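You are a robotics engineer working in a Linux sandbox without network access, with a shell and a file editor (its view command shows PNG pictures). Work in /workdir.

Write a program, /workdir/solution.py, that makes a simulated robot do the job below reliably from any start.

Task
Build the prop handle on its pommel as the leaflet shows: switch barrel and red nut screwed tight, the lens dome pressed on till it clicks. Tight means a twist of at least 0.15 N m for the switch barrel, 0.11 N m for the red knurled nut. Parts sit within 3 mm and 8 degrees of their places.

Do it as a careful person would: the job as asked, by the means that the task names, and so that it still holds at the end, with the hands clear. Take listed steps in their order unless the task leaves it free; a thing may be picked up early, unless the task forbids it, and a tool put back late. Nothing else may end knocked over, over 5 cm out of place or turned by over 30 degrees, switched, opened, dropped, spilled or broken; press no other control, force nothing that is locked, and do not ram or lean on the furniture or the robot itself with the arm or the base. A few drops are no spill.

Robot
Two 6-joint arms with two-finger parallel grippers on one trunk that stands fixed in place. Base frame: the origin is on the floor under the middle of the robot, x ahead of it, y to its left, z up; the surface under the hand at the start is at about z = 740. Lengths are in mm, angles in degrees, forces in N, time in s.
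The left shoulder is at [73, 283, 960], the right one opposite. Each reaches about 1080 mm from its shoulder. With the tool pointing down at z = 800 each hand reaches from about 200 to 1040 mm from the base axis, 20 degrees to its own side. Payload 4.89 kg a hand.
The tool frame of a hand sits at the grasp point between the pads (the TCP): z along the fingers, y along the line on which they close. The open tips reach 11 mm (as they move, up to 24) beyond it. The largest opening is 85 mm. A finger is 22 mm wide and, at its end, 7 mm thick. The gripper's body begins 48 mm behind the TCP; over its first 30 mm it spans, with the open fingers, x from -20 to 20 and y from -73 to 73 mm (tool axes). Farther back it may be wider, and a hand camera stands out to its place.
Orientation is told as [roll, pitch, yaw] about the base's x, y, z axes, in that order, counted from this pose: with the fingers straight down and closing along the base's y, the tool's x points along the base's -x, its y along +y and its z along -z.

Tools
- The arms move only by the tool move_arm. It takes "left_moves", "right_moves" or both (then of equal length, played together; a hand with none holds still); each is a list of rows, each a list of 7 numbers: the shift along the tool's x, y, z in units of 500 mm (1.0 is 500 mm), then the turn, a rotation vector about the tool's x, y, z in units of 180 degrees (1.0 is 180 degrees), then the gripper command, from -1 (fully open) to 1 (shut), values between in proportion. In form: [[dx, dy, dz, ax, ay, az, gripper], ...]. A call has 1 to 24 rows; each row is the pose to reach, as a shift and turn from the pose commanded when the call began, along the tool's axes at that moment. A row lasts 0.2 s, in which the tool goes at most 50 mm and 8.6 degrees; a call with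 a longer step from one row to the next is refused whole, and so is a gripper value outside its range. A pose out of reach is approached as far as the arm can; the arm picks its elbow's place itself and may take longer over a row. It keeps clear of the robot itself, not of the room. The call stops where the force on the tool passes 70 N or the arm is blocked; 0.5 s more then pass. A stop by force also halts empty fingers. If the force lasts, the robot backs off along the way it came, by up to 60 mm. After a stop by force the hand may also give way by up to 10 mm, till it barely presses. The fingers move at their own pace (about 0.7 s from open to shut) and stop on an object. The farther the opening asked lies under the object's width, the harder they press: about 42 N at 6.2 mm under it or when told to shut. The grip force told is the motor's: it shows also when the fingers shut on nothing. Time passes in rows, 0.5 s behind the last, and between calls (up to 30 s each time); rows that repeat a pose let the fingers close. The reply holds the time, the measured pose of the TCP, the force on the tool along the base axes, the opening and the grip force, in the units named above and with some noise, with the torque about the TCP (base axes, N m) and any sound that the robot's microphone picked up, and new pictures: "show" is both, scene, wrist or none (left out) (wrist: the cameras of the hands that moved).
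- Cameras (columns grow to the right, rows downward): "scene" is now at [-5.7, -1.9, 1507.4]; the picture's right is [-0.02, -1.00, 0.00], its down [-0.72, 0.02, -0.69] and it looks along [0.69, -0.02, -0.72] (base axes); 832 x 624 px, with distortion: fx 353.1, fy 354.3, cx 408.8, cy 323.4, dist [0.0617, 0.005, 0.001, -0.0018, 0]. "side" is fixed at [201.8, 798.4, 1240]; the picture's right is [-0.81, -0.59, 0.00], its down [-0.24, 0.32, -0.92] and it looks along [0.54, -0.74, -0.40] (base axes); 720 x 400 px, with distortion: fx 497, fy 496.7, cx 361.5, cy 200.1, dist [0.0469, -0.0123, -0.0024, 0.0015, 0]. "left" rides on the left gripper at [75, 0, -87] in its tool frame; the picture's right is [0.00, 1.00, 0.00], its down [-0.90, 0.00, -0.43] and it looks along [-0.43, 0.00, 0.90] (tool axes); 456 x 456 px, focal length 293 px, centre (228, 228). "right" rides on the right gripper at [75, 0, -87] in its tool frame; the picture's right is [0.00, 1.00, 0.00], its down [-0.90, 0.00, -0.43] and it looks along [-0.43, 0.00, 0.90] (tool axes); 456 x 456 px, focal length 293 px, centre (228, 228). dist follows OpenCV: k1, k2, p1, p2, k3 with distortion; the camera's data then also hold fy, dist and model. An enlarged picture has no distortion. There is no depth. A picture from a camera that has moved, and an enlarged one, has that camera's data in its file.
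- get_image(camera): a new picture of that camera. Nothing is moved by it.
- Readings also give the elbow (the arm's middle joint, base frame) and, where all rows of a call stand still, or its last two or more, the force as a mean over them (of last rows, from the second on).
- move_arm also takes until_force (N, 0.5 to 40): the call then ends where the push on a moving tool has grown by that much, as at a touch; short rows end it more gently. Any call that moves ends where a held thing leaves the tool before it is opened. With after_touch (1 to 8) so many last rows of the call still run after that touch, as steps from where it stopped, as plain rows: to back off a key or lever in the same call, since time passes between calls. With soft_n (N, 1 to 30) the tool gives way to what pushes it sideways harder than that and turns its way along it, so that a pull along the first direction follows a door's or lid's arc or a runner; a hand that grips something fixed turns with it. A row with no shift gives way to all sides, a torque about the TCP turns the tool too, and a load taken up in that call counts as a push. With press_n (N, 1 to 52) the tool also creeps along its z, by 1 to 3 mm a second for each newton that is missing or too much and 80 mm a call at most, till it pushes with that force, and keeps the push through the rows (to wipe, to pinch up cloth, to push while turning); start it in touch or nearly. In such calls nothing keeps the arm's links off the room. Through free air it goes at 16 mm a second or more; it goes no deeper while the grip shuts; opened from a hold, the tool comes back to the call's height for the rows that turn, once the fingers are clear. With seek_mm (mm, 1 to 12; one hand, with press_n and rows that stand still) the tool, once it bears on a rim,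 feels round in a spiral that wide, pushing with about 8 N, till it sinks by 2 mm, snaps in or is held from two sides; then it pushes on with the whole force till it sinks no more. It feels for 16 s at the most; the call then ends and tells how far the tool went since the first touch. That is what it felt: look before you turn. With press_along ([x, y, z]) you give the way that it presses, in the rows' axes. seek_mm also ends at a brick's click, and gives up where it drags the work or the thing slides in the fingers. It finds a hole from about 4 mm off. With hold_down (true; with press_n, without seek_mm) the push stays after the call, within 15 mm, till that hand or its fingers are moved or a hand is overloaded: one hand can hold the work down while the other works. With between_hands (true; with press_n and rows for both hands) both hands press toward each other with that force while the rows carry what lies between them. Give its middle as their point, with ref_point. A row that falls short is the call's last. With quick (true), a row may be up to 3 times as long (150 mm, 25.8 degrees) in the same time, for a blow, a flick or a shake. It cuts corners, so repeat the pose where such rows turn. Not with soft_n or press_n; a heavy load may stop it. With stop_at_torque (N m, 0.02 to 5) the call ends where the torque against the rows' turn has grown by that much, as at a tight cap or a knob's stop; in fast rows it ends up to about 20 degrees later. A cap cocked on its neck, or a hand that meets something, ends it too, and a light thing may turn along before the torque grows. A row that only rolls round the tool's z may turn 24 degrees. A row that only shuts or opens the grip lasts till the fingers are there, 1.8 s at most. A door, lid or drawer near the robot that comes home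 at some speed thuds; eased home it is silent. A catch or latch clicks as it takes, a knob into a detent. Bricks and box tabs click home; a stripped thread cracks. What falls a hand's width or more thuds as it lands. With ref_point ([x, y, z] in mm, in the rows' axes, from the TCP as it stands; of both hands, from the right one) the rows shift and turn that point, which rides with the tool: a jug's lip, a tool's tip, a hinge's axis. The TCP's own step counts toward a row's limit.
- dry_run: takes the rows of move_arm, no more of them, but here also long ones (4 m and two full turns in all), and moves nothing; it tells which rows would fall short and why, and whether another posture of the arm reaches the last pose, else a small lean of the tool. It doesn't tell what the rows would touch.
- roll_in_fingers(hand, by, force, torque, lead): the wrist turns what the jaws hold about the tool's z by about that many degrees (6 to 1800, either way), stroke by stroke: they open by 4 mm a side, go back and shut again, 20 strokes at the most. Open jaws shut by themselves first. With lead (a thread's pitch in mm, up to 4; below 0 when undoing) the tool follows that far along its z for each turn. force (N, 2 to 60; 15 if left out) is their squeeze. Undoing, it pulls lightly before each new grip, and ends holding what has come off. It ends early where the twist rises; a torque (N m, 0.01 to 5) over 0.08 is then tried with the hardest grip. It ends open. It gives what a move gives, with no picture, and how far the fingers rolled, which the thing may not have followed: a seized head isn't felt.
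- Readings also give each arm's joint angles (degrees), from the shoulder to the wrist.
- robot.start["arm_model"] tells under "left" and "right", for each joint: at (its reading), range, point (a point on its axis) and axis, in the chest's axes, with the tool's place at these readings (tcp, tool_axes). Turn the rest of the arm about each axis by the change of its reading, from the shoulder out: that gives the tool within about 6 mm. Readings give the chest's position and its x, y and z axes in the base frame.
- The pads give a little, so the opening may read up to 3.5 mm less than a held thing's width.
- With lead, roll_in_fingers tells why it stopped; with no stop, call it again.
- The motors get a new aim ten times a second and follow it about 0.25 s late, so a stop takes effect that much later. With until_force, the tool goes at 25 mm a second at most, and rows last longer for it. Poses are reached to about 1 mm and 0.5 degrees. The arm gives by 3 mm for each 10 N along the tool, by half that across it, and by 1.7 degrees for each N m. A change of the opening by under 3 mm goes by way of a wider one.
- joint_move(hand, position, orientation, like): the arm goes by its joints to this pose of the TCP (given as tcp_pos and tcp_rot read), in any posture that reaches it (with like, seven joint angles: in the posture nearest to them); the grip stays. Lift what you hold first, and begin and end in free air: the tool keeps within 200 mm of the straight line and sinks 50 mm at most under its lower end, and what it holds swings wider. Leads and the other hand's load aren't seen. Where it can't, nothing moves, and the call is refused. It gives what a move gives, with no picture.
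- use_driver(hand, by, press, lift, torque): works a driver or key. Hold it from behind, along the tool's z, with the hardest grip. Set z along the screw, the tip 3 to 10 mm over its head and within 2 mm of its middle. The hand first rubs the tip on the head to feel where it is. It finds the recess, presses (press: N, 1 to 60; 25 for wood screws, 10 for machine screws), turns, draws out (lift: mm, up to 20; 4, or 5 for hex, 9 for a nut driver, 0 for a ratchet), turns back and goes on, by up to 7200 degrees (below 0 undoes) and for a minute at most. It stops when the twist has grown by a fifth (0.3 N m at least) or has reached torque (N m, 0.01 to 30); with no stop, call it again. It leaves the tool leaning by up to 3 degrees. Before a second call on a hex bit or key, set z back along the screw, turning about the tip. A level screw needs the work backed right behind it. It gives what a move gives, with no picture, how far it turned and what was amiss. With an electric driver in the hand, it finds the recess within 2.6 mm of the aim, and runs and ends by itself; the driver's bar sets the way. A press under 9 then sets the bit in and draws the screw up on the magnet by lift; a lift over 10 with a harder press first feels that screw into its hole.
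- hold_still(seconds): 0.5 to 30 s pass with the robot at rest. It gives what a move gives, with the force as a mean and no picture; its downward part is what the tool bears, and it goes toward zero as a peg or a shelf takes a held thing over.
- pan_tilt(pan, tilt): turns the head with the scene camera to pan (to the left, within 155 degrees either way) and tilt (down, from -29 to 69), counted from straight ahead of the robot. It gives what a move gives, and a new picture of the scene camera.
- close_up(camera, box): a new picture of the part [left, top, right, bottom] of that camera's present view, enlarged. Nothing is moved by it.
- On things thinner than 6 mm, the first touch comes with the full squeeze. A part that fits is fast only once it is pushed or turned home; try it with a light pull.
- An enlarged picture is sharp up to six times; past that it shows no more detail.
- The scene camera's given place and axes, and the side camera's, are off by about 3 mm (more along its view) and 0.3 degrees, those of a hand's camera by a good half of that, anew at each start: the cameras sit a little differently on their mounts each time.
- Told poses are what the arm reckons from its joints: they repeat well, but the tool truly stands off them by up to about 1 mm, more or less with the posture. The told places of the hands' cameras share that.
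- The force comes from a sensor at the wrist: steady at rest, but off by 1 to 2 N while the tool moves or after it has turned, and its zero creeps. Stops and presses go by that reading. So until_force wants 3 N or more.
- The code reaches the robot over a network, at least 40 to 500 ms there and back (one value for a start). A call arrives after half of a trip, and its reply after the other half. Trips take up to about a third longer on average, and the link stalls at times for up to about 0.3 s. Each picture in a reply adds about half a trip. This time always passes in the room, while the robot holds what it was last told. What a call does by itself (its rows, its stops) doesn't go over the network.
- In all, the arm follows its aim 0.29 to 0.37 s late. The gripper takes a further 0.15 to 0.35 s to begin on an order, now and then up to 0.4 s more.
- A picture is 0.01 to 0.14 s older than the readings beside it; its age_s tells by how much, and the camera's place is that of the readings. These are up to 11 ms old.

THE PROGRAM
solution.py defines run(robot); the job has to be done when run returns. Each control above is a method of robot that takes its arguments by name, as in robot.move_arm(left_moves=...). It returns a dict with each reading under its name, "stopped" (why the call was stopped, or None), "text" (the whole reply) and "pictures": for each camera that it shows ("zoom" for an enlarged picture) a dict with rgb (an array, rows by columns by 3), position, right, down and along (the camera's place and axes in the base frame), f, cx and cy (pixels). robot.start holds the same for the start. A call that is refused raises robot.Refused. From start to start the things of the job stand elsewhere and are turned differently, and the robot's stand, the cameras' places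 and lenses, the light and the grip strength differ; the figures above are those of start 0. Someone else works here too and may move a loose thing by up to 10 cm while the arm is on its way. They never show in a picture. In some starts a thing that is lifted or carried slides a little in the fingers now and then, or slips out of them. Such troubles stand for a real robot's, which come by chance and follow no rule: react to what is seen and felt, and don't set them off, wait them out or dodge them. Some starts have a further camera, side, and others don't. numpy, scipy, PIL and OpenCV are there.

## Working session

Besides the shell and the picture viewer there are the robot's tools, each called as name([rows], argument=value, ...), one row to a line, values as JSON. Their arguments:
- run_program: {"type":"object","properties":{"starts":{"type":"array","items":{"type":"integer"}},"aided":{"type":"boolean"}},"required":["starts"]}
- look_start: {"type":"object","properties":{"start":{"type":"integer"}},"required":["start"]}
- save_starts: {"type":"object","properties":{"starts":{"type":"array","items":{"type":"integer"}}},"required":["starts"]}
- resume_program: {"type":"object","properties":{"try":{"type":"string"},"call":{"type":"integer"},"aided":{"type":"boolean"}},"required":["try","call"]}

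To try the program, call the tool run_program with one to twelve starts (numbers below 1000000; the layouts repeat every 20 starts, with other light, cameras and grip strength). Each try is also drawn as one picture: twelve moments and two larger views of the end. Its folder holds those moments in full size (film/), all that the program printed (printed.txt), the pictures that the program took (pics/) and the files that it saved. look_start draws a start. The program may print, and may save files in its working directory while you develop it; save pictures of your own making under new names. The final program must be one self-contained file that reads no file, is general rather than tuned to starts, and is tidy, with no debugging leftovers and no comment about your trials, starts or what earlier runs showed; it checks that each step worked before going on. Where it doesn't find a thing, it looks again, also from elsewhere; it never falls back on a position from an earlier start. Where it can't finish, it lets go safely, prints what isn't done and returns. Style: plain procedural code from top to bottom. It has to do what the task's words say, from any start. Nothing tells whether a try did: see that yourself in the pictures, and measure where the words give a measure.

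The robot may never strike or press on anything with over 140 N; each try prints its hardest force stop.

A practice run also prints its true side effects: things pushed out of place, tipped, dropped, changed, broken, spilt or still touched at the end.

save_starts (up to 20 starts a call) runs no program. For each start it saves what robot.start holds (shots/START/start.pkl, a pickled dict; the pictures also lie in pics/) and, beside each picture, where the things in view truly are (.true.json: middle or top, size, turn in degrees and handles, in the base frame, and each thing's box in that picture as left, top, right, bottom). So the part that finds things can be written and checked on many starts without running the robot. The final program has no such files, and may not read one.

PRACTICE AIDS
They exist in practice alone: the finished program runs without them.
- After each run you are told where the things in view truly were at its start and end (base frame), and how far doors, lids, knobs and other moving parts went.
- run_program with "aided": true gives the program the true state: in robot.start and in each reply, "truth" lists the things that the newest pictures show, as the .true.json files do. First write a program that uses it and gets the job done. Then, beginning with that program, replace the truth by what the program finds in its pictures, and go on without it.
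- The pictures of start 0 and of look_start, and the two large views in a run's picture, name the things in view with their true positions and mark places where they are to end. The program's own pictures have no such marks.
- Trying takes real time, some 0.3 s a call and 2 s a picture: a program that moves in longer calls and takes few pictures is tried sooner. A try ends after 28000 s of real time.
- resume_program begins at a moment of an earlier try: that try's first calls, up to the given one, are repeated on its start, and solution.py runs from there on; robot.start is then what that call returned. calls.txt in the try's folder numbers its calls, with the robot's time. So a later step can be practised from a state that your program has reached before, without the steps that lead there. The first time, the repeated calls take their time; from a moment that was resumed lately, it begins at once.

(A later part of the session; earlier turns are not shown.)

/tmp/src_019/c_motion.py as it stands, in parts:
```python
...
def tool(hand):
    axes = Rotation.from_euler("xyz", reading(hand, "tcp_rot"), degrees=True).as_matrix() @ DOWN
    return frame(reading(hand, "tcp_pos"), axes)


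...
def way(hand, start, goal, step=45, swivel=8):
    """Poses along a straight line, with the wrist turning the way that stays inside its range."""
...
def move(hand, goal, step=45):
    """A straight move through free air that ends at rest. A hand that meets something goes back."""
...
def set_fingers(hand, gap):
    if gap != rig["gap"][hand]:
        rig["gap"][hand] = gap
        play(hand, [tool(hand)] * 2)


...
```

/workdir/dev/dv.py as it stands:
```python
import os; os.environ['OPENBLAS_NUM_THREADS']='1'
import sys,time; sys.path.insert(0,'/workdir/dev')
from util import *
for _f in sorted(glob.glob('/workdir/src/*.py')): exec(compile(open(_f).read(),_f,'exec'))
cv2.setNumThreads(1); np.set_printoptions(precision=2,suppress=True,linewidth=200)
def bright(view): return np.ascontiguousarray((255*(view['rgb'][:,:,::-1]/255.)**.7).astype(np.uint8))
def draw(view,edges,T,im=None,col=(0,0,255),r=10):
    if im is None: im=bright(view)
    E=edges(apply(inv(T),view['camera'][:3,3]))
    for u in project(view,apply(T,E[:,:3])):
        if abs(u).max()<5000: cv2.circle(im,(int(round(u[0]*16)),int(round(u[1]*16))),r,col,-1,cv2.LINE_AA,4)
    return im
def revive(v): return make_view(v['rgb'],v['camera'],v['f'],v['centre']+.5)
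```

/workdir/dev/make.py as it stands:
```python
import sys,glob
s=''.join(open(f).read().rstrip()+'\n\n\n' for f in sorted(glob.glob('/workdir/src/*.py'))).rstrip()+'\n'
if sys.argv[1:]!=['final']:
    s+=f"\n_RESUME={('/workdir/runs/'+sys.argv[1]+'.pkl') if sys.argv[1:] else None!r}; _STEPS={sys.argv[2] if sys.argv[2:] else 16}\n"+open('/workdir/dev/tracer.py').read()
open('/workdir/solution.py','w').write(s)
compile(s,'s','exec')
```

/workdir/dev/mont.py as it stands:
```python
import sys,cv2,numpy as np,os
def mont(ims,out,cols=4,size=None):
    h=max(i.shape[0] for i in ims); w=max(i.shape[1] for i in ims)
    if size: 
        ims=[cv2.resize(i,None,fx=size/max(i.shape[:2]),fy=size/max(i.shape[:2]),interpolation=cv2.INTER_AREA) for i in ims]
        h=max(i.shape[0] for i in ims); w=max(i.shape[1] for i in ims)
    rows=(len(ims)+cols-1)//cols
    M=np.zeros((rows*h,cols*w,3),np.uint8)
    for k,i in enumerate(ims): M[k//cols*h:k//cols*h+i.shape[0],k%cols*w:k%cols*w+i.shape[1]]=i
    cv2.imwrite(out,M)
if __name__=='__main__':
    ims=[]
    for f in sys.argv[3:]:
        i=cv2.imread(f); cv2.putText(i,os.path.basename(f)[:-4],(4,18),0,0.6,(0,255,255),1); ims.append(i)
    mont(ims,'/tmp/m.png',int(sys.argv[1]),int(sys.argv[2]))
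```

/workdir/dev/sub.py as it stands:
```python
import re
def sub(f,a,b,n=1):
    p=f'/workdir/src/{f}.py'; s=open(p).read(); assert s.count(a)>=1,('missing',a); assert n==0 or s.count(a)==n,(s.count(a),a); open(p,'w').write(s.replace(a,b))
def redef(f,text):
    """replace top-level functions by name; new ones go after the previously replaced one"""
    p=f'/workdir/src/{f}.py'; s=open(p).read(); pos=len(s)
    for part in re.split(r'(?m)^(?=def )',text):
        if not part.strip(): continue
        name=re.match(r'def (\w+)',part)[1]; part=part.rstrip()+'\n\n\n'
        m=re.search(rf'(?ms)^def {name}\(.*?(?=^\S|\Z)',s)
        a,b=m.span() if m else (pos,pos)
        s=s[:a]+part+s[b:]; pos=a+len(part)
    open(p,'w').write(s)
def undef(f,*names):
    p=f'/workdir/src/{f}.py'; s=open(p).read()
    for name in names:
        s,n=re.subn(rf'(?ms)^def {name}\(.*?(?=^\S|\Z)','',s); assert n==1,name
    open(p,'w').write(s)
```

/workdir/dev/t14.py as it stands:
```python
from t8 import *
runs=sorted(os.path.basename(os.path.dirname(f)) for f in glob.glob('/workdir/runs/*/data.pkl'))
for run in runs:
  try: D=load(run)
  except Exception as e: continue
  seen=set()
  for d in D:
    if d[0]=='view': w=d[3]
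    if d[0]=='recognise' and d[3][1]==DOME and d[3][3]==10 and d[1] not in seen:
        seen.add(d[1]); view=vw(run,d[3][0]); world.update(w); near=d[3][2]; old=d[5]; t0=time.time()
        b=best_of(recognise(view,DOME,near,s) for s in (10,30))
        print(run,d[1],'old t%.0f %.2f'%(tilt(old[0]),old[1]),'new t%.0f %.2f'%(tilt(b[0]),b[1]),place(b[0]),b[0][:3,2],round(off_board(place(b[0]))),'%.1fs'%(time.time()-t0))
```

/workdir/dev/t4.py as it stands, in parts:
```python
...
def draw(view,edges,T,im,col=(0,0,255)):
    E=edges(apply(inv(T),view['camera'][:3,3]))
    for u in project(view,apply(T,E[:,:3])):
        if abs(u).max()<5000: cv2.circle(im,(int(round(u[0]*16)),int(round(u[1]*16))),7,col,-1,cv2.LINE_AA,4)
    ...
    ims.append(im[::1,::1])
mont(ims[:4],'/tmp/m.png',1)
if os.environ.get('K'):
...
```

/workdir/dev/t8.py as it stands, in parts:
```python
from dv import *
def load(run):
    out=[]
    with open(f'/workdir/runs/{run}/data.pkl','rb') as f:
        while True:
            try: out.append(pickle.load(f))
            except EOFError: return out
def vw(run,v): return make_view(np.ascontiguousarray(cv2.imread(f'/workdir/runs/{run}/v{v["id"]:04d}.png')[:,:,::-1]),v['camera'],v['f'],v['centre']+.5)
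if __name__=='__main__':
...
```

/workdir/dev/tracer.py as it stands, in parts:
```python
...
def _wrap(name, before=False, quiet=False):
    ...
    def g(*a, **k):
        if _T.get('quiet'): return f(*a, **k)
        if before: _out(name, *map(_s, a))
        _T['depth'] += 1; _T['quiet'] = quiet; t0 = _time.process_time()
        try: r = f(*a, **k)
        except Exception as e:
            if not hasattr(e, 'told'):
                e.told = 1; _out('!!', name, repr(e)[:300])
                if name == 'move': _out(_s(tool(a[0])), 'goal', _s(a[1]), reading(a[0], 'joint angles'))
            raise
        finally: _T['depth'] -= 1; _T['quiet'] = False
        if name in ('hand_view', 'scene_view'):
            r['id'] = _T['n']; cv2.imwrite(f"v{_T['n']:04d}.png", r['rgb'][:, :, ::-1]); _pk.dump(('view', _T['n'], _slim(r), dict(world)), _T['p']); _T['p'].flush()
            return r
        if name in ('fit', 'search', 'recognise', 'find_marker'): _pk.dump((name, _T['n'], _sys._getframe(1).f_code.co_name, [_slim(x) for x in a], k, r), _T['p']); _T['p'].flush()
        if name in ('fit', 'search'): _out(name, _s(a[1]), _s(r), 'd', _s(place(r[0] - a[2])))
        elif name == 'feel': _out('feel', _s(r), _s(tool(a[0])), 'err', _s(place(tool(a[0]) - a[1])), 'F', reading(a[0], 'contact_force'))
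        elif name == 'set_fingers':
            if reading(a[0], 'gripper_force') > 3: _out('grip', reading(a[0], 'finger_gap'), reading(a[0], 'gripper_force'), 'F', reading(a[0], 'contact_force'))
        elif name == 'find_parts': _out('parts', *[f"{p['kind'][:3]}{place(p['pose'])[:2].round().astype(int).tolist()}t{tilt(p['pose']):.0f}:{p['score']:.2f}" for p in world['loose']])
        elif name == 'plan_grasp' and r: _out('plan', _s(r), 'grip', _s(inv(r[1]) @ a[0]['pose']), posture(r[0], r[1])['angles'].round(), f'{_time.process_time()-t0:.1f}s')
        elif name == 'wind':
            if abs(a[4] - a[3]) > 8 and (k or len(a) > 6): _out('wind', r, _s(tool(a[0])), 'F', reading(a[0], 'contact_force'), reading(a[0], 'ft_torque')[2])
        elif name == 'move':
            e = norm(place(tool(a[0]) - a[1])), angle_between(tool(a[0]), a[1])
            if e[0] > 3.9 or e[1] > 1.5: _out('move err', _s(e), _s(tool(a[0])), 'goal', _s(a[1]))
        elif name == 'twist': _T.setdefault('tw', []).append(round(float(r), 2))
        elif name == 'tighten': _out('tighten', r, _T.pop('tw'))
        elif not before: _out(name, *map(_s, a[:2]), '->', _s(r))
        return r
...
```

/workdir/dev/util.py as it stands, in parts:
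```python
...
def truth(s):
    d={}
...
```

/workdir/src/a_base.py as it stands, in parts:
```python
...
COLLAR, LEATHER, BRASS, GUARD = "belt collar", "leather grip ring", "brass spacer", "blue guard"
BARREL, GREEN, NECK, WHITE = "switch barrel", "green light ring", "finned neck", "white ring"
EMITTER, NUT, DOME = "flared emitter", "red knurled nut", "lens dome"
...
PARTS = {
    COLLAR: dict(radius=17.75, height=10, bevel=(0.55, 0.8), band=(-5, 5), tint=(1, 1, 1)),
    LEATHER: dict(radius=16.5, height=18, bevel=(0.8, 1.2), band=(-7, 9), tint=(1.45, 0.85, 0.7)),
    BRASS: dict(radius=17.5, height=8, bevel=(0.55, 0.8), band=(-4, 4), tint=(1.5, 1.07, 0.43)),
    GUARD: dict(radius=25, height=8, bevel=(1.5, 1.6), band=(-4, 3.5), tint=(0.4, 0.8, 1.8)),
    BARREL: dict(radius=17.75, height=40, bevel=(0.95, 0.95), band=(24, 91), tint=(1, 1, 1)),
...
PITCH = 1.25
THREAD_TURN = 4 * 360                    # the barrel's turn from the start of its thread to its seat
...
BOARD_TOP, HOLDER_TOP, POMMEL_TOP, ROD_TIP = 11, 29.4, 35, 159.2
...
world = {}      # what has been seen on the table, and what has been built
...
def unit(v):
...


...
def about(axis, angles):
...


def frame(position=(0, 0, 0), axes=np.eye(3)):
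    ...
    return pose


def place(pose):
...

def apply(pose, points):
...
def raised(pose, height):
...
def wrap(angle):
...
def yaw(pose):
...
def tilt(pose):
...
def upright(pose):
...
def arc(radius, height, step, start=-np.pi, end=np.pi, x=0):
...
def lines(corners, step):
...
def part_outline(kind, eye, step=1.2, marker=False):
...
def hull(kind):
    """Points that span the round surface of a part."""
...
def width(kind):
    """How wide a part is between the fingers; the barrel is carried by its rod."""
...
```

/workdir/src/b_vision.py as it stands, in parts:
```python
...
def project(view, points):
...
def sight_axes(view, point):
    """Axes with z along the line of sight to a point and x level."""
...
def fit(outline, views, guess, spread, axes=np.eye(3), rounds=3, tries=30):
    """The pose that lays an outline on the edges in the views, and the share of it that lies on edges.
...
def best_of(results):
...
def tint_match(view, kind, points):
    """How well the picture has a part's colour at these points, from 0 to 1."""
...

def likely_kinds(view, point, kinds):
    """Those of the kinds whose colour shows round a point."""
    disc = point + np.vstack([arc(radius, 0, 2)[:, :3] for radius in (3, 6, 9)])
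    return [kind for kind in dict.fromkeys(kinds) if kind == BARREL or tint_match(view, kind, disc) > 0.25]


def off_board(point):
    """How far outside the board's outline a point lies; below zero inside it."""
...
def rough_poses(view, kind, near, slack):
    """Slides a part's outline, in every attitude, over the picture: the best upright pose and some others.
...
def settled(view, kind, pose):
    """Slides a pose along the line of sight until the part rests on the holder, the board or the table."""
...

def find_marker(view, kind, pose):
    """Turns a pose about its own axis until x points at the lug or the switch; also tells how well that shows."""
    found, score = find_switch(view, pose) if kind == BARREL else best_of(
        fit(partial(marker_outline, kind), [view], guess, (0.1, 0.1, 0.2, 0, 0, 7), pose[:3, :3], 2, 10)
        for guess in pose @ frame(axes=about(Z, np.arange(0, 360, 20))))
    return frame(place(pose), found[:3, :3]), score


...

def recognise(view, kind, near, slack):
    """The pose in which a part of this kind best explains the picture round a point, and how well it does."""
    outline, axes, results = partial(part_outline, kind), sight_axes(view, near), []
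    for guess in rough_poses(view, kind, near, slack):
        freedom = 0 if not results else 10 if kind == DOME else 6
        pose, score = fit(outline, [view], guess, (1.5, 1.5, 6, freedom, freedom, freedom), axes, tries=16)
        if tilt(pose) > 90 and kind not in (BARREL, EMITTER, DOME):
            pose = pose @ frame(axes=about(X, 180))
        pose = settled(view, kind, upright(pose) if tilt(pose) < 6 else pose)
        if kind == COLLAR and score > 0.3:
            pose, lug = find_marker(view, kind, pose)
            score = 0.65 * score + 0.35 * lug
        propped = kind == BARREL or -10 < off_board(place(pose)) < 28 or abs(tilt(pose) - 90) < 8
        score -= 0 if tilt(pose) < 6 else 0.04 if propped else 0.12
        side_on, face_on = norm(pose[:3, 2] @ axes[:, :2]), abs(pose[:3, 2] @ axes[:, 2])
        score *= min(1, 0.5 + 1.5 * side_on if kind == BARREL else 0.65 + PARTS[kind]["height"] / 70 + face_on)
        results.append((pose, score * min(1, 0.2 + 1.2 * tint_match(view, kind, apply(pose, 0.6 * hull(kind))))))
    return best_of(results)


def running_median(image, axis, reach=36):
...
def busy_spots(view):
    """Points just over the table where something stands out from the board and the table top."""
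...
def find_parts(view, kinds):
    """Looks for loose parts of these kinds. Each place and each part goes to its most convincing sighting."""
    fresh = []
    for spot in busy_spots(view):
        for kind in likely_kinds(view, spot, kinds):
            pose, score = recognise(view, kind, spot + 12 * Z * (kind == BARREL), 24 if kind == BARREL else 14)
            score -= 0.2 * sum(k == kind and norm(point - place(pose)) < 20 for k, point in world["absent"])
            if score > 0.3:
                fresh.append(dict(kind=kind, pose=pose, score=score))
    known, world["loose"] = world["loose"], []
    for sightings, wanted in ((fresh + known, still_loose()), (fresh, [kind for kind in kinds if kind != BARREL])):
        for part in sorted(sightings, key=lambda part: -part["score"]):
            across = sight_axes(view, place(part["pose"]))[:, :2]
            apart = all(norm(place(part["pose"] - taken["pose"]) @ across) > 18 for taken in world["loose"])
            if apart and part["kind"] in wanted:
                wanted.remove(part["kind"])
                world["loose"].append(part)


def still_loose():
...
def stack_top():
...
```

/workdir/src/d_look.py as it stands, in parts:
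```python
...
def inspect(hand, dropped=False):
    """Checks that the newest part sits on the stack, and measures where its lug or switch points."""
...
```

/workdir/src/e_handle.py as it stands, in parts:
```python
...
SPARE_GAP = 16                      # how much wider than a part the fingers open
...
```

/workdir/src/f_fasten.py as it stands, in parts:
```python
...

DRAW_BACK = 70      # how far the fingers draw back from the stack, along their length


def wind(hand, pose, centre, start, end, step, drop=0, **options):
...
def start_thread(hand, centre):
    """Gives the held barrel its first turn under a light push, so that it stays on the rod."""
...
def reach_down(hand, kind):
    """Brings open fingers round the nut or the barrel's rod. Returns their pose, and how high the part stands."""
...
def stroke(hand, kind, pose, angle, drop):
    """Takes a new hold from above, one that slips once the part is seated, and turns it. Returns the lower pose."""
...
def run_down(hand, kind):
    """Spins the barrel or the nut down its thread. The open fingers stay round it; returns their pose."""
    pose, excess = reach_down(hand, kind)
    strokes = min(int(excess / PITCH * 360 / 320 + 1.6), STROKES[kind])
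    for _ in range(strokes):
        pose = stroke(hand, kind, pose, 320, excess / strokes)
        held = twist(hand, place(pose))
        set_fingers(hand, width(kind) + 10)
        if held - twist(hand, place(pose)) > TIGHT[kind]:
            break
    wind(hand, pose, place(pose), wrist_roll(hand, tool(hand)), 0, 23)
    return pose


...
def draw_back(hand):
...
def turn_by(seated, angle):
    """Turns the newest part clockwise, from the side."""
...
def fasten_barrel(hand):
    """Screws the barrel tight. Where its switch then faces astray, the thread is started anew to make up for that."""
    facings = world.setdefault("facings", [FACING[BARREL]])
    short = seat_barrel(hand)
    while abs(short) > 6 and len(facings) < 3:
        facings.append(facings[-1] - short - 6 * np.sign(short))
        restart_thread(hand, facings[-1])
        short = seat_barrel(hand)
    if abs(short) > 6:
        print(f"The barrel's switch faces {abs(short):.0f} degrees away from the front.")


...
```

```bash
cd /workdir/dev && python - <<'E'
from sub import *
redef('f_fasten','''
def restart_thread(hand, old, new):
    """Undoes the barrel until it is free on the rod, and starts it again with its switch facing a new way."""
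    for _ in range(3):
        turn_by(inspect(hand), -45)
    total = THREAD_TURN + wrap(old - yaw(inspect(hand))) + (new - old - 15) % 360 + 15
    strokes = int(np.ceil(total / STROKE))
    pose, _ = reach_down(hand, BARREL)
    for _ in range(strokes):
        pose = stroke(hand, BARREL, pose, -total / strokes, -PITCH * total / strokes / 360)
    move(hand, raised(tool(hand), 3), 1)
    start_thread(hand, place(pose))
    set_fingers(hand, width(BARREL) + SPARE_GAP)
    draw_back(hand)
''')
sub('f_fasten','restart_thread(hand, facings[-1])','restart_thread(hand, *facings[-2:])')
sub('f_fasten','360 / 320 + 1.6','360 / STROKE + 1.6')
sub('f_fasten','pose, 320, excess','pose, STROKE, excess')
sub('f_fasten','''along their length
''','''along their length
STROKE = 320        # how far the wrist turns in one go
''')
E
cd ..; grep -n "def busy_spots" -A22 src/b_vision.py | tail -8; cat dev/util.py | head -40
```

```text
272-        cv2.fillConvexPoly(free, cv2.convexHull(np.clip(project(view, points), -3e4, 3e4).astype(np.int32)), 0)
273-    density = cv2.GaussianBlur(np.clip(contrast * 5 - 0.5, 0, 1) * sample(free, pixels), (0, 0), 6)
274-    peaks = (density == cv2.dilate(density, np.ones((11, 11)))) & (density > 0.12)
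275-    return grid[peaks][np.argsort(-density[peaks])][:26]
276-
277-
278-def find_parts(view, kinds):
279-    """Looks for loose parts of these kinds. Each place and each part goes to its most convincing sighting."""
import json,cv2,numpy as np,sys,glob,pickle,os
sys.path.insert(0,'/workdir/dev')
from mont import mont
def load(f):
    c=json.load(open(f[:-4]+'.json')); c={k:(np.array(v) if isinstance(v,list) else v) for k,v in c.items()}
    c['rgb']=cv2.imread(f)[:,:,::-1].copy(); return c
def ray(c,u):
    d=c['along']+c['right']*(u[0]-c['cx'])/c['f']+c['down']*(u[1]-c['cy'])/c.get('fy',c['f']); return d/np.linalg.norm(d)
def tri(obs):
    A=np.zeros((3,3));b=np.zeros(3)
    for c,u in obs:
        d=ray(c,u);M=np.eye(3)-np.outer(d,d);A+=M;b+=M@c['position']
    return np.linalg.solve(A,b)
def onz(c,u,z):
    d=ray(c,u); return c['position']+d*(z-c['position'][2])/d[2]
def truth(s):
    d={}
    for f in sorted(glob.glob(f'/workdir/shots/{s%20}/pics/*.true.json')):
        for t in json.load(open(f))['things']: d[(t['name'],tuple(t['centre']))]=t
    return list(d.values())
def readlog(d):
    out=[]
    with open(f'/workdir/runs/{d}/log.pkl','rb') as f:
        while True:
            try: out.append(pickle.load(f))
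            except EOFError: return out
def shots(d):
    note=None;last=None;out=[]
    for n,kw,r in readlog(d):
        if n=='note': note=kw; continue
        if 'left_tcp_pos' in r: last=r
        if n in('close_up','get_image'): out.append((note,last,list(r['pictures'].values())[0]))
    return out
```

```bash
cd /workdir/dev && python - <<'E'
from sub import *
sub('b_vision','''    fresh = []
    for spot in busy_spots(view):
''','''    fresh, round_holder = [], apply(world["board"], arc(36, HOLDER_TOP + 5, 24)[:, :3])
    for spot in [*busy_spots(view), *(round_holder if world["setbacks"] > 1 else [])]:
''')
sub('b_vision','''            if score > 0.3:
                fresh''','''            if score > 0.3 and not in_line_with_stack(view, place(pose)):
                fresh''')
sub('b_vision','''def find_parts(''','''def in_line_with_stack(view, point):
    axis = apply(world["board"], np.outer(np.linspace(HOLDER_TOP, stack_top() - world["board"][2, 3], 40), Z))
    return norm((axis - point) @ sight_axes(view, point)[:, :2], axis=1).min() < 12


def find_parts(''')
E
time python t14.py 2>&1 | cut -c1-170
```

```text
012_start6 1138 old t0 0.78 new t0 0.78 [462.42 122.77 758.81] [0. 0. 1.] -5 1.0s
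016_start24 626 old t0 0.78 new t0 0.85 [ 594.1  -149.38  759.01] [0. 0. 1.] -85 1.0s
016_start27 586 old t0 0.58 new t0 0.58 [864.21 -75.72 748.91] [0. 0. 1.] 27 1.0s
016_start27 591 old t0 0.77 new t0 0.80 [861.86 -73.17 748.91] [0. 0. 1.] 25 1.0s
017_start3 77 old t0 0.81 new t0 0.81 [ 725.19 -411.37  760.28] [0. 0. 1.] -1 1.0s
017_start3 79 old t0 0.81 new t0 0.81 [ 724.95 -411.34  760.28] [0. 0. 1.] -1 1.0s
017_start5 75 old t0 0.80 new t0 0.82 [ 727.69 -331.3   760.  ] [0. 0. 1.] -6 1.0s
017_start5 77 old t0 0.80 new t0 0.80 [ 727.77 -331.01  760.  ] [0. 0. 1.] -6 1.0s
018_start3 72 old t0 0.80 new t0 0.80 [ 725.47 -411.7   759.95] [0. 0. 1.] 0 1.1s
018_start3 74 old t0 0.78 new t0 0.78 [ 725.12 -411.51  759.95] [0. 0. 1.] -1 1.0s
018_start5 73 old t0 0.80 new t0 0.80 [ 727.85 -331.24  760.  ] [0. 0. 1.] -6 1.1s
018_start5 75 old t0 0.76 new t0 0.76 [ 727.95 -331.07  760.  ] [0. 0. 1.] -6 1.0s
019_start40 475 old t0 0.87 new t0 0.88 [ 849.02 -154.63  759.82] [0. 0. 1.] -37 0.9s
019_start41 483 old t0 0.80 new t0 0.77 [655.43   5.51 758.35] [0. 0. 1.] -132 1.3s
019_start42 515 old t68 0.49 new t35 0.55 [ 724.51 -424.91  753.1 ] [ 0.04 -0.58  0.82] 13 1.3s
019_start42 569 old t64 0.54 new t66 0.51 [ 720.26 -421.26  753.11] [-0.7   0.59  0.41] 9 1.1s
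019_start42 608 old t67 0.50 new t43 0.51 [ 718.68 -421.96  753.42] [ 0.   -0.68  0.74] 10 0.8s
019_start42 660 old t51 0.54 new t41 0.68 [ 719.49 -423.11  753.43] [ 0.04 -0.66  0.75] 11 0.7s
019_start42 700 old t52 0.52 new t48 0.66 [ 715.11 -421.92  753.49] [-0.08 -0.74  0.67] 10 0.7s
019_start42 753 old t24 0.60 new t50 0.65 [ 714.67 -422.25  753.48] [-0.05 -0.77  0.64] 10 0.8s
019_start42 755 old t46 0.62 new t48 0.69 [ 714.89 -422.45  753.5 ] [-0.09 -0.73  0.67] 10 0.8s
019_start42 757 old t20 0.62 new t49 0.64 [ 714.43 -422.67  753.62] [-0.05 -0.75  0.66] 10 0.8s
019_start42 759 old t43 0.61 new t49 0.69 [ 714.52 -422.26  753.51] [-0.09 -0.75  0.66] 10 0.7s
019_start43 565 old t0 0.79 new t0 0.83 [ 724.46 -411.    760.09] [0. 0. 1.] -1 0.7s
019_start43 567 old t0 0.80 new t59 0.83 [ 724.38 -410.95  757.84] [-0.19  0.84  0.51] -1 0.7s
019_start45 477 old t0 0.83 new t0 0.87 [ 730.08 -332.55  758.67] [0. 0. 1.] -7 0.7s
019_start45 479 old t0 0.77 new t0 0.77 [ 729.06 -331.76  758.67] [0. 0. 1.] -8 0.7s
019_start49 499 old t0 0.77 new t0 0.79 [ 732.17 -219.38  759.01] [0. 0. 1.] -4 0.7s
019_start49 501 old t0 0.79 new t0 0.79 [ 732.54 -219.31  759.01] [0. 0. 1.] -4 0.7s
real	0m27.655s
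user	0m27.386s
sys	0m0.093s
```

```bash
cd /workdir/dev && cat > t15.py <<'E'
from t8 import *
ims=[]
for run,ids in (('019_start42',(515,569,608,660,753)),('019_start43',(565,567)),('019_start40',(475,))):
  seen=set()
  for d in load(run):
    if d[0]=='view': w=d[3]
    if d[0]=='recognise' and d[3][1]==DOME and d[3][3]==10 and d[1] in ids and d[1] not in seen:
        seen.add(d[1]); view=vw(run,d[3][0]); world.update(w); near=d[3][2]
        b=best_of(recognise(view,DOME,near,s) for s in (10,30))
        im=draw(view,partial(part_outline,DOME),b[0]); c=project(view,place(b[0])).astype(int); h=90
        im=im[max(0,c[1]-h):c[1]+h,max(0,c[0]-h):c[0]+h]; im=cv2.resize(im,(360,360),interpolation=cv2.INTER_CUBIC)
        cv2.putText(im,f'{d[1]} t{tilt(b[0]):.0f} {b[1]:.2f}',(5,20),0,.6,(255,255,255),1); ims.append(im)
cv2.imwrite('/tmp/m.png',np.vstack([np.hstack(ims[:4]),np.hstack(ims[4:8])]))
E
python t15.py
```

```text
(no output)
```

View /tmp/m.png

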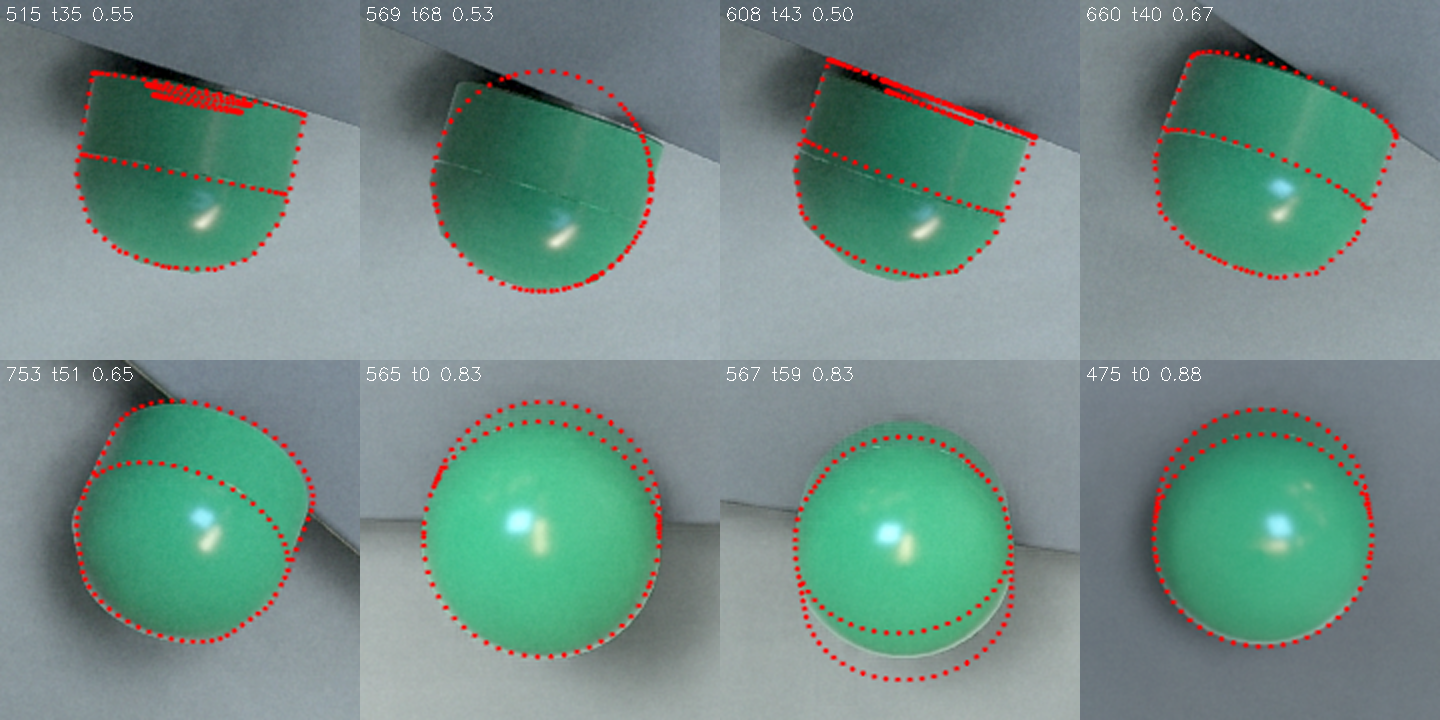

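```bash
cd /workdir/dev && python - <<'E'
from sub import *
sub('b_vision','''def likely_kinds(''','''def silhouette_match(view, kind, pose):
    """How well a part's colour fills its outline and ends there, from 0 to 1."""
    points = apply(pose, part_outline(kind, apply(inv(pose), place(view["camera"])))[:, :3])
    rim = points[cv2.convexHull(project(view, points).astype(np.float32), returnPoints=False)[:, 0]]
    rim = lines([*rim, rim[0]], 0.6)[:, :3] - place(pose)
    inside, outside = (tint_match(view, kind, place(pose) + size * rim) for size in (0.9, 1.1))
    return inside * (1 - outside)


def likely_kinds(''')
sub('b_vision','''0.6 * hull(kind))))))
    return best_of(results)''','''0.6 * hull(kind))))))
    if kind == DOME:
        return max(results, key=lambda result: result[1] * (0.2 + silhouette_match(view, kind, result[0])) ** 2)
    return best_of(results)''')
E
time python t14.py 2>&1 | cut -c1-170; python t15.py
```

```text
012_start6 1138 old t0 0.78 new t0 0.78 [462.42 122.77 758.81] [0. 0. 1.] -5 0.9s
016_start24 626 old t0 0.78 new t0 0.85 [ 594.1  -149.38  759.01] [0. 0. 1.] -85 0.9s
016_start27 586 old t0 0.58 new t0 0.58 [864.21 -75.72 748.91] [0. 0. 1.] 27 0.9s
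016_start27 591 old t0 0.77 new t20 0.76 [864.11 -72.69 742.3 ] [-0.29 -0.18  0.94] 27 0.9s
017_start3 77 old t0 0.81 new t0 0.81 [ 725.19 -411.37  760.28] [0. 0. 1.] -1 1.0s
017_start3 79 old t0 0.81 new t0 0.81 [ 724.95 -411.34  760.28] [0. 0. 1.] -1 0.9s
017_start5 75 old t0 0.80 new t0 0.82 [ 727.69 -331.3   760.  ] [0. 0. 1.] -6 0.9s
017_start5 77 old t0 0.80 new t0 0.80 [ 727.77 -331.01  760.  ] [0. 0. 1.] -6 1.0s
018_start3 72 old t0 0.80 new t0 0.80 [ 725.47 -411.7   759.95] [0. 0. 1.] 0 0.8s
018_start3 74 old t0 0.78 new t0 0.78 [ 725.12 -411.51  759.95] [0. 0. 1.] -1 0.8s
018_start5 73 old t0 0.80 new t0 0.80 [ 727.85 -331.24  760.  ] [0. 0. 1.] -6 0.8s
018_start5 75 old t0 0.76 new t0 0.76 [ 727.95 -331.07  760.  ] [0. 0. 1.] -6 0.8s
019_start40 475 old t0 0.87 new t0 0.88 [ 849.02 -154.63  759.82] [0. 0. 1.] -37 0.8s
019_start41 483 old t0 0.80 new t0 0.77 [655.43   5.51 758.35] [0. 0. 1.] -132 0.8s
019_start42 515 old t68 0.49 new t35 0.55 [ 724.51 -424.91  753.1 ] [ 0.04 -0.58  0.82] 13 0.8s
019_start42 569 old t64 0.54 new t66 0.51 [ 720.26 -421.26  753.11] [-0.7   0.59  0.41] 9 0.9s
019_start42 608 old t67 0.50 new t43 0.51 [ 718.68 -421.96  753.42] [ 0.   -0.68  0.74] 10 0.9s
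019_start42 660 old t51 0.54 new t41 0.68 [ 719.49 -423.11  753.43] [ 0.04 -0.66  0.75] 11 0.9s
019_start42 700 old t52 0.52 new t48 0.66 [ 715.11 -421.92  753.49] [-0.08 -0.74  0.67] 10 0.9s
019_start42 753 old t24 0.60 new t50 0.65 [ 714.67 -422.25  753.48] [-0.05 -0.77  0.64] 10 0.8s
019_start42 755 old t46 0.62 new t48 0.69 [ 714.89 -422.45  753.5 ] [-0.09 -0.73  0.67] 10 0.9s
019_start42 757 old t20 0.62 new t32 0.56 [ 713.94 -419.47  752.9 ] [-0.42  0.33  0.84] 7 1.0s
019_start42 759 old t43 0.61 new t49 0.69 [ 714.52 -422.26  753.51] [-0.09 -0.75  0.66] 10 1.0s
019_start43 565 old t0 0.79 new t0 0.83 [ 724.46 -411.    760.09] [0. 0. 1.] -1 1.3s
019_start43 567 old t0 0.80 new t0 0.80 [ 724.51 -411.1   760.09] [0. 0. 1.] -1 1.3s
019_start45 477 old t0 0.83 new t0 0.87 [ 730.08 -332.55  758.67] [0. 0. 1.] -7 1.3s
019_start45 479 old t0 0.77 new t0 0.77 [ 729.06 -331.76  758.67] [0. 0. 1.] -8 1.4s
019_start49 499 old t0 0.77 new t16 0.77 [ 732.96 -219.38  755.62] [-0.24 -0.14  0.96] -4 1.4s
019_start49 501 old t0 0.79 new t0 0.79 [ 732.54 -219.31  759.01] [0. 0. 1.] -4 1.3s
real	0m29.371s
user	0m29.262s
sys	0m0.104s
```

View /tmp/m.png

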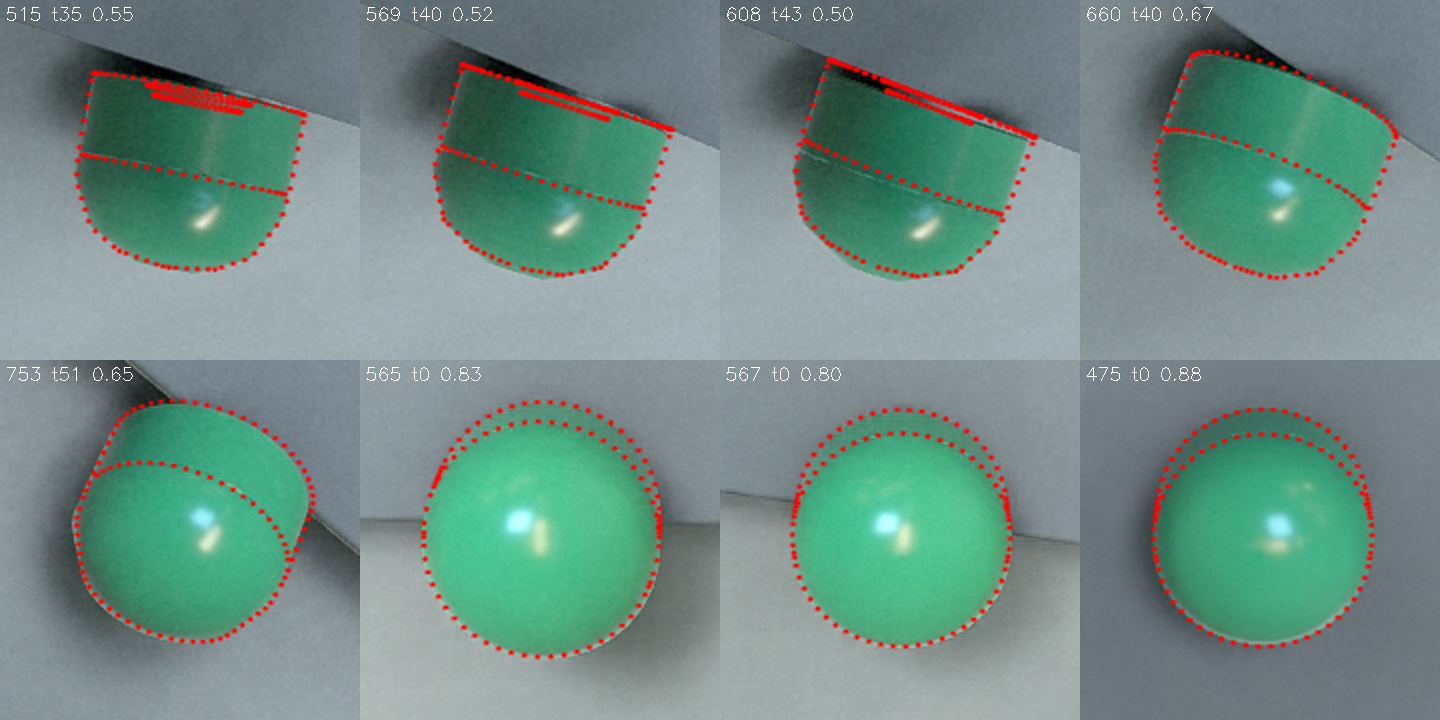

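```bash
cd /workdir/dev && cat > t16.py <<'E'
from t8 import *
for run,ids in (('019_start42',(515,569,608,757)),('019_start43',(567,)),('016_start27',(586,591)),('019_start49',(499,))):
  seen=set()
  for d in load(run):
    if d[0]=='view': w=d[3]
    if d[0]=='recognise' and d[3][1]==DOME and d[3][3]==10 and d[1] in ids and d[1] not in seen:
        seen.add(d[1]); view=vw(run,d[3][0]); world.update(w); near=d[3][2]; R=[]; axes=sight_axes(view,near)
        for guess in rough_poses(view,DOME,near,10):
            fr=10 if R else 0
            pose,score=fit(partial(part_outline,DOME),[view],guess,(1.5,1.5,6,fr,fr,fr),axes,tries=16)
            p2=settled(view,DOME,upright(pose) if tilt(pose)<6 else pose)
            R.append((round(score,2),round(silhouette_match(view,DOME,pose),2),round(silhouette_match(view,DOME,p2),2),round(tilt(pose)),round(abs(pose[:3,2]@axes[:,2]),1),round(norm(place(p2-pose)),1)))
        print(run,d[1],round(norm(near-place(view['camera']))),[tuple(map(float,r)) for r in [R[0]]+sorted(R[1:],key=lambda r:-r[0]*(.2+r[1]))[:5]])
E
python t16.py | sed 's/\.0,/,/g'
```

```text
019_start42 515 167 [(0.25, 0.52, 0.52, 0, 0.4, 0.0), (0.53, 0.71, 0.71, 68, 1, 1.0), (0.45, 0.82, 0.82, 55, 0.9, 0.0), (0.46, 0.78, 0.78, 47, 0.7, 0.0), (0.46, 0.77, 0.77, 80, 0.9, 0.0), (0.44, 0.68, 0.67, 41, 0.9, 1.6)]
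019_start42 569 170 [(0.27, 0.45, 0.45, 0, 0.4, 0.0), (0.55, 0.67, 0.65, 66, 1, 3.0), (0.53, 0.68, 0.67, 66, 1, 2.5), (0.47, 0.66, 0.72, 45, 0, 3.9), (0.5, 0.45, 0.5, 78, 1, 3.4), (0.36, 0.67, 0.7, 111, 1, 3.6)]
019_start42 608 170 [(0.25, 0.5, 0.5, 0, 0.4, 0.0), (0.57, 0.62, 0.73, 43, 0, 3.0), (0.4, 0.71, 0.7, 109, 1, 1.1), (0.42, 0.63, 0.61, 34, 0.7, 1.9), (0.39, 0.66, 0.66, 61, 1, 0.0), (0.52, 0.43, 0.5, 87, 0.9, 4.2)]
019_start42 757 176 [(0.43, 0.72, 0.72, 0, 0.9, 0.0), (0.66, 0.8, 0.8, 21, 1, 0.0), (0.68, 0.77, 0.75, 49, 0.6, 1.1), (0.57, 0.91, 0.92, 32, 0.9, 1.8), (0.59, 0.84, 0.9, 33, 0.9, 3.6), (0.58, 0.82, 0.76, 44, 0.7, 3.0)]
019_start43 567 172 [(0.8, 0.92, 0.91, 0, 0.9, 2.6), (0.7, 0.79, 0.85, 23, 1, 5.7), (0.73, 0.72, 0.72, 21, 1, 0.0), (0.87, 0.53, 0.53, 59, 0.8, 0.0), (0.47, 0.9, 0.9, 72, 0.6, 0.1), (0.47, 0.9, 0.9, 179, 0.9, 0.0)]
016_start27 586 171 [(0.58, 0.57, 0.58, 0, 0.4, 1.2), (0.6, 0.6, 0.53, 67, 1, 6.9), (0.48, 0.61, 0.61, 38, 0.9, 0.0), (0.45, 0.57, 0.57, 28, 0.1, 0.0), (0.42, 0.45, 0.43, 60, 0.9, 2.7), (0.33, 0.41, 0.44, 54, 0.8, 3.8)]
016_start27 591 173 [(0.77, 0.72, 0.69, 0, 0.9, 4.7), (0.8, 0.92, 0.92, 20, 1, 0.0), (0.79, 0.91, 0.91, 23, 1, 0.0), (0.79, 0.71, 0.69, 2, 0.9, 4.5), (0.44, 0.93, 0.93, 157, 1, 0.0), (0.53, 0.64, 0.64, 33, 0.6, 0.0)]
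019_start49 499 173 [(0.77, 0.89, 0.85, 0, 1, 2.4), (0.8, 0.91, 0.91, 17, 1, 0.0), (0.82, 0.86, 0.86, 2, 0.9, 2.4), (0.76, 0.91, 0.91, 17, 1, 0.0), (0.51, 0.83, 0.83, 58, 0.8, 0.0), (0.46, 0.9, 0.9, 167, 1, 0.0)]
```

```bash
cd /workdir/dev && python - <<'E'
from sub import *
undef('b_vision','silhouette_match')
sub('b_vision','''def find_marker(''','''def can_rest(kind, pose):
    """Whether a tilted part can stay so: on its side, on its head, or propped on the board's edge."""
    outside = off_board(place(pose))
    if kind == DOME:
        outward = off_board(place(pose) + unit(pose[:3, 2] * (1, 1, 0))) - outside
        return tilt(pose) > 82 or outward > 0.7 and 0 < outside < 18
    return kind == BARREL or -10 < outside < 28 or abs(tilt(pose) - 90) < 8 or tilt(pose) > 172


def find_marker(''')
redef('b_vision','''
def recognise(view, kind, near, slack):
    """The pose in which a part of this kind best explains the picture round a point, and how well it does."""
    outline, axes, results = partial(part_outline, kind), sight_axes(view, near), []
    for pose in rough_poses(view, kind, near, slack):
        freedom = 0 if not results else 10 if kind == DOME else 6
        for _ in range(2 if kind == DOME else 1):
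            pose, score = fit(outline, [view], pose, (1.5, 1.5, 6, freedom, freedom, freedom), axes, tries=16)
        if tilt(pose) > 90 and kind not in (BARREL, EMITTER, DOME):
            pose = pose @ frame(axes=about(X, 180))
        pose = settled(view, kind, upright(pose) if tilt(pose) < 6 else pose)
        if kind == COLLAR and score > 0.3:
            pose, lug = find_marker(view, kind, pose)
            score = 0.65 * score + 0.35 * lug
        score -= 0 if tilt(pose) < 6 else 0.04 if can_rest(kind, pose) else 0.16 if kind == DOME else 0.12
        side_on, face_on = norm(pose[:3, 2] @ axes[:, :2]), abs(pose[:3, 2] @ axes[:, 2])
        score *= min(1, {BARREL: 0.5 + 1.5 * side_on, DOME: 1}.get(kind, 0.65 + PARTS[kind]["height"] / 70 + face_on))
        results.append((pose, score * min(1, 0.2 + 1.2 * tint_match(view, kind, apply(pose, 0.6 * hull(kind))))))
    return best_of(results)
''')
E
time python t14.py 2>&1 | cut -c1-170; ls; head -30 t6.py
```

```text
012_start6 1138 old t0 0.78 new t0 0.78 [462.42 122.77 758.81] [0. 0. 1.] -5 2.0s
016_start24 626 old t0 0.78 new t0 0.84 [ 594.11 -149.39  759.01] [0. 0. 1.] -85 1.9s
016_start27 586 old t0 0.58 new t0 0.61 [865.16 -75.7  748.91] [0. 0. 1.] 28 2.0s
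016_start27 591 old t0 0.77 new t0 0.80 [861.86 -73.16 748.91] [0. 0. 1.] 25 2.0s
017_start3 77 old t0 0.81 new t0 0.84 [ 725.12 -411.32  760.28] [0. 0. 1.] -1 1.5s
017_start3 79 old t0 0.81 new t0 0.83 [ 724.99 -411.33  760.28] [0. 0. 1.] -1 1.5s
017_start5 75 old t0 0.80 new t0 0.85 [ 727.71 -331.32  760.  ] [0. 0. 1.] -6 1.3s
017_start5 77 old t0 0.80 new t0 0.82 [ 727.81 -331.03  760.  ] [0. 0. 1.] -6 1.5s
018_start3 72 old t0 0.80 new t0 0.82 [ 725.41 -411.66  759.95] [0. 0. 1.] 0 1.4s
018_start3 74 old t0 0.78 new t0 0.81 [ 725.16 -411.51  759.95] [0. 0. 1.] -1 1.4s
018_start5 73 old t0 0.80 new t0 0.83 [ 727.8  -331.21  760.  ] [0. 0. 1.] -6 1.4s
018_start5 75 old t0 0.76 new t0 0.80 [ 728.01 -331.09  760.  ] [0. 0. 1.] -6 1.5s
019_start40 475 old t0 0.87 new t0 0.87 [ 849.02 -154.63  759.82] [0. 0. 1.] -37 1.5s
019_start41 483 old t0 0.80 new t0 0.77 [655.43   5.51 758.35] [0. 0. 1.] -132 1.5s
019_start42 515 old t68 0.49 new t42 0.44 [ 722.69 -422.83  753.39] [ 0.   -0.66  0.75] 11 1.6s
019_start42 569 old t64 0.54 new t45 0.44 [ 720.35 -422.15  753.49] [-0.01 -0.7   0.71] 10 1.8s
019_start42 608 old t67 0.50 new t43 0.53 [ 718.68 -421.97  753.42] [ 0.   -0.68  0.74] 10 1.6s
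019_start42 660 old t51 0.54 new t41 0.68 [ 719.61 -423.13  753.39] [ 0.   -0.65  0.76] 11 1.4s
019_start42 700 old t52 0.52 new t48 0.67 [ 715.13 -421.94  753.49] [-0.08 -0.74  0.67] 10 1.7s
019_start42 753 old t24 0.60 new t49 0.65 [ 714.44 -422.61  753.62] [-0.05 -0.75  0.66] 10 1.4s
019_start42 755 old t46 0.62 new t48 0.69 [ 714.88 -422.44  753.5 ] [-0.09 -0.74  0.67] 10 1.6s
019_start42 757 old t20 0.62 new t49 0.62 [ 714.43 -422.67  753.62] [-0.05 -0.75  0.66] 10 1.7s
019_start42 759 old t43 0.61 new t49 0.68 [ 714.42 -422.24  753.61] [-0.09 -0.75  0.65] 10 1.7s
019_start43 565 old t0 0.79 new t0 0.82 [ 724.47 -411.    760.09] [0. 0. 1.] -1 1.7s
019_start43 567 old t0 0.80 new t0 0.81 [ 724.51 -411.14  760.09] [0. 0. 1.] -1 1.4s
019_start45 477 old t0 0.83 new t0 0.87 [ 730.08 -332.55  758.67] [0. 0. 1.] -7 1.5s
019_start45 479 old t0 0.77 new t0 0.77 [ 729.06 -331.76  758.67] [0. 0. 1.] -8 1.4s
019_start49 499 old t0 0.77 new t0 0.80 [ 732.17 -219.36  759.01] [0. 0. 1.] -4 1.3s
019_start49 501 old t0 0.79 new t0 0.83 [ 732.55 -219.27  759.01] [0. 0. 1.] -4 1.3s
calib.py
calib2.py
calib3.py
calib4.py
calib5.py
dv.py
e1.py
e2.py
e3.py
e4.py
e5.py
e6.py
e7.py
e8.py
e9.py
lib0.py
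lib1.py
log.py
make.py
mont.py
o1.png
rep.sh
sol.py
stats.py
sub.py
t1.py
t10.py
t11.py
t12.py
t13.py
t14.py
t15.py
t16.py
t2.py
t3.py
t4.py
t5.py
t6.py
t7.py
t8.py
t9.py
tracer.py
util.py
v1.py
from dv import *
V=pickle.load(open('/workdir/runs/011_start0/views.pkl','rb')); ims=[]
def tune(name,make,p,G,spread=(.6,.6,.6,0,0,0),steps=(.6,.3,.15,.07),poses=None):
    vs=[revive(v) for n,v in V if n==name]; p=np.array(p,float)
    Ts=poses or [fit(make(p),[v],G,(1,1,1,0,0,0))[0] for v in vs]
    def ev(p): return [fit(make(p),[v],T,spread,rounds=2,tries=6) for v,T in zip(vs,Ts)]
    best=np.mean([s for _,s in ev(p)])
    for st in steps:
      for rep in range(2):
        for i in range(len(p)):
            for d in(st,-st):
                q=p.copy(); q[i]+=d; r=ev(q); s=np.mean([s for _,s in r])
                if s>best:
                    best,p=s,q
                    if not poses: Ts=[T for T,_ in r]
    r=ev(p); print(name,p,[(place(T-G).round(2).tolist(),round(yaw(T),1).item(),round(float(s),2)) for T,s in r])
    for i in(0,2): ims.append(draw(vs[i],make(p),r[i][0]))
    return [T for T,_ in r]
def az(e): return np.arctan2(e[1],e[0])
tune('dome',lambda p:lambda e:np.vstack([lathe([(10.1,-8.5),(p[0],-8),(p[0],p[1]),(p[2],p[3]),(p[4],p[5]),(p[6],p[7]),(p[8],8.5)],e,.6),arc(p[0],p[1],.6,az(e)-1.3,az(e)+1.3)]),[10.5,-.7,10.4,1.6,8,5.6,4.3,7.8,.5],frame((849,-155,759.5)))
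tune('emi',lambda p:lambda e:np.vstack([lathe([(p[0],-9),(21,p[1]),(21,9-p[2]),(21-p[3],9)],e,1),arc(5.35,9,.7),arc(4.5,8.15,.7)]),[14,0,.6,.5],frame((823,-274,760)))
tune('nut',lambda p:lambda e:np.vstack([lathe([(p[0]-p[1],-6),(p[0],-6+p[2]),(p[0],6-p[2]),(p[0]-p[1],6)],e,1),arc(p[3],6,.5),arc(p[4],6-p[5],.5)]),[14.2,.4,.7,4.9,4.1,.85],frame((639,-332,757)))
G=frame((640.2,-214.8,771),about(Z,-56))
Ts=tune('bar',lambda p:lambda e:np.vstack([lathe([(p[0]-p[1],-20),(p[0],-20+p[2]),(p[0],20-p[2]),(p[0]-p[1],20)],e,1),arc(p[0],p[3],1,az(e)-1.3,az(e)+1.3),lathe([(p[4],20),(p[4],60)],e,1)]),[17.75,.75,.8,-5,3.95],G,steps=(.3,.15,.07))
def plate(p):
    def f(e):
        b=arc(p[4],p[5],.5); b=b[:,[2,0,1,5,3,4]]+[0,0,p[6],0,0,0]
        return np.vstack([lines([(p[0],p[1],p[2]),(p[0],p[1],p[3]),(p[0],-p[1],p[3]),(p[0],-p[1],p[2]),(p[0],p[1],p[2])],.6),b])
    return f
tune('bar',plate,[21,7.8,15,-11,4.5,23,2],G,(.1,.1,.1,0,0,2),(1.5,.8,.4,.2,.1),Ts)
real	0m46.739s
user	0m46.654s
sys	0m0.068s
```

```bash
cd /workdir/dev && cat > t17.py <<'E'
from t8 import *
from util import truth
for run in sys.argv[1:]:
    D=load(run); s=int(run.split('start')[1]); T=[t for t in truth(s)]
    for d in D:
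        if d[0]=='view' and 'board' in d[3] and d[2]['camera'][2,3]>1450: break
    view=vw(run,d[2]); world.clear(); world.update(d[3]); world['loose']=[]; world['built']=[]; world['setbacks']=int(os.environ.get('SB',0))
    board=fit(board_outline,[view],world['board'],(10,10,4,.3,.3,1.5),rounds=5,tries=120)[0]
    view['camera']=world['board']@inv(board)@view['camera']
    world['leaflet']=[x for x in D if x[0]=='view' and 'leaflet' in x[3]][0][3]['leaflet']
    t0=time.time(); find_parts(view,still_loose()); bad=[]
    for p in world['loose']:
        e=min([norm(np.subtract(t['centre'],place(p['pose']))[:2]) for t in T if p['kind'] in t['name']] or [999])
        if e>10: bad.append((p['kind'],round(e),round(p['score'],2)))
    print(run,len(world['loose']),bad,[(round(tilt(p['pose'])),round(p['score'],2)) for p in world['loose'] if p['kind'] in (DOME,GREEN)],'%.1fs'%(time.time()-t0))
E
SB=2 python t17.py 019_start4{0,1,2,3,5,9} 016_start2{4,7} 015_start28 2>&1 | sed 's/np.float64//g'; cd ..; python dev/make.py
```

```text
019_start40 17 [('finned neck', 115, (0.42))] [(0, (0.81)), (41, (0.42))] 16.1s
019_start41 16 [] [(0, (0.82)), (0, (0.76))] 15.5s
019_start42 18 [('white ring', 210, (0.37)), ('finned neck', 397, (0.34))] [(0, (0.79)), (47, (0.71))] 14.1s
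019_start43 18 [('lens dome', 11, (0.69)), ('finned neck', 209, (0.36)), ('belt collar', 211, (0.34))] [(0, (0.69)), (27, (0.6))] 13.7s
019_start45 19 [('belt collar', 672, (0.45)), ('leather grip ring', 148, (0.33)), ('finned neck', 363, (0.32))] [(0, (0.74)), (21, (0.63))] 14.6s
019_start49 18 [('lens dome', 11, (0.77)), ('belt collar', 718, (0.45)), ('finned neck', 462, (0.48)), ('belt collar', 357, (0.38))] [(0, (0.85)), (0, (0.77))] 16.4s
016_start24 17 [('switch barrel', 34, (0.59)), ('finned neck', 88, (0.39))] [(0, (0.76)), (0, (0.72))] 14.1s
016_start27 18 [('finned neck', 335, (0.42)), ('leather grip ring', 145, (0.32))] [(53, (0.71)), (39, (0.68))] 13.2s
015_start28 17 [('switch barrel', 31, (0.52)), ('finned neck', 273, (0.47))] [(0, (0.81)), (0, (0.77))] 13.6s
```

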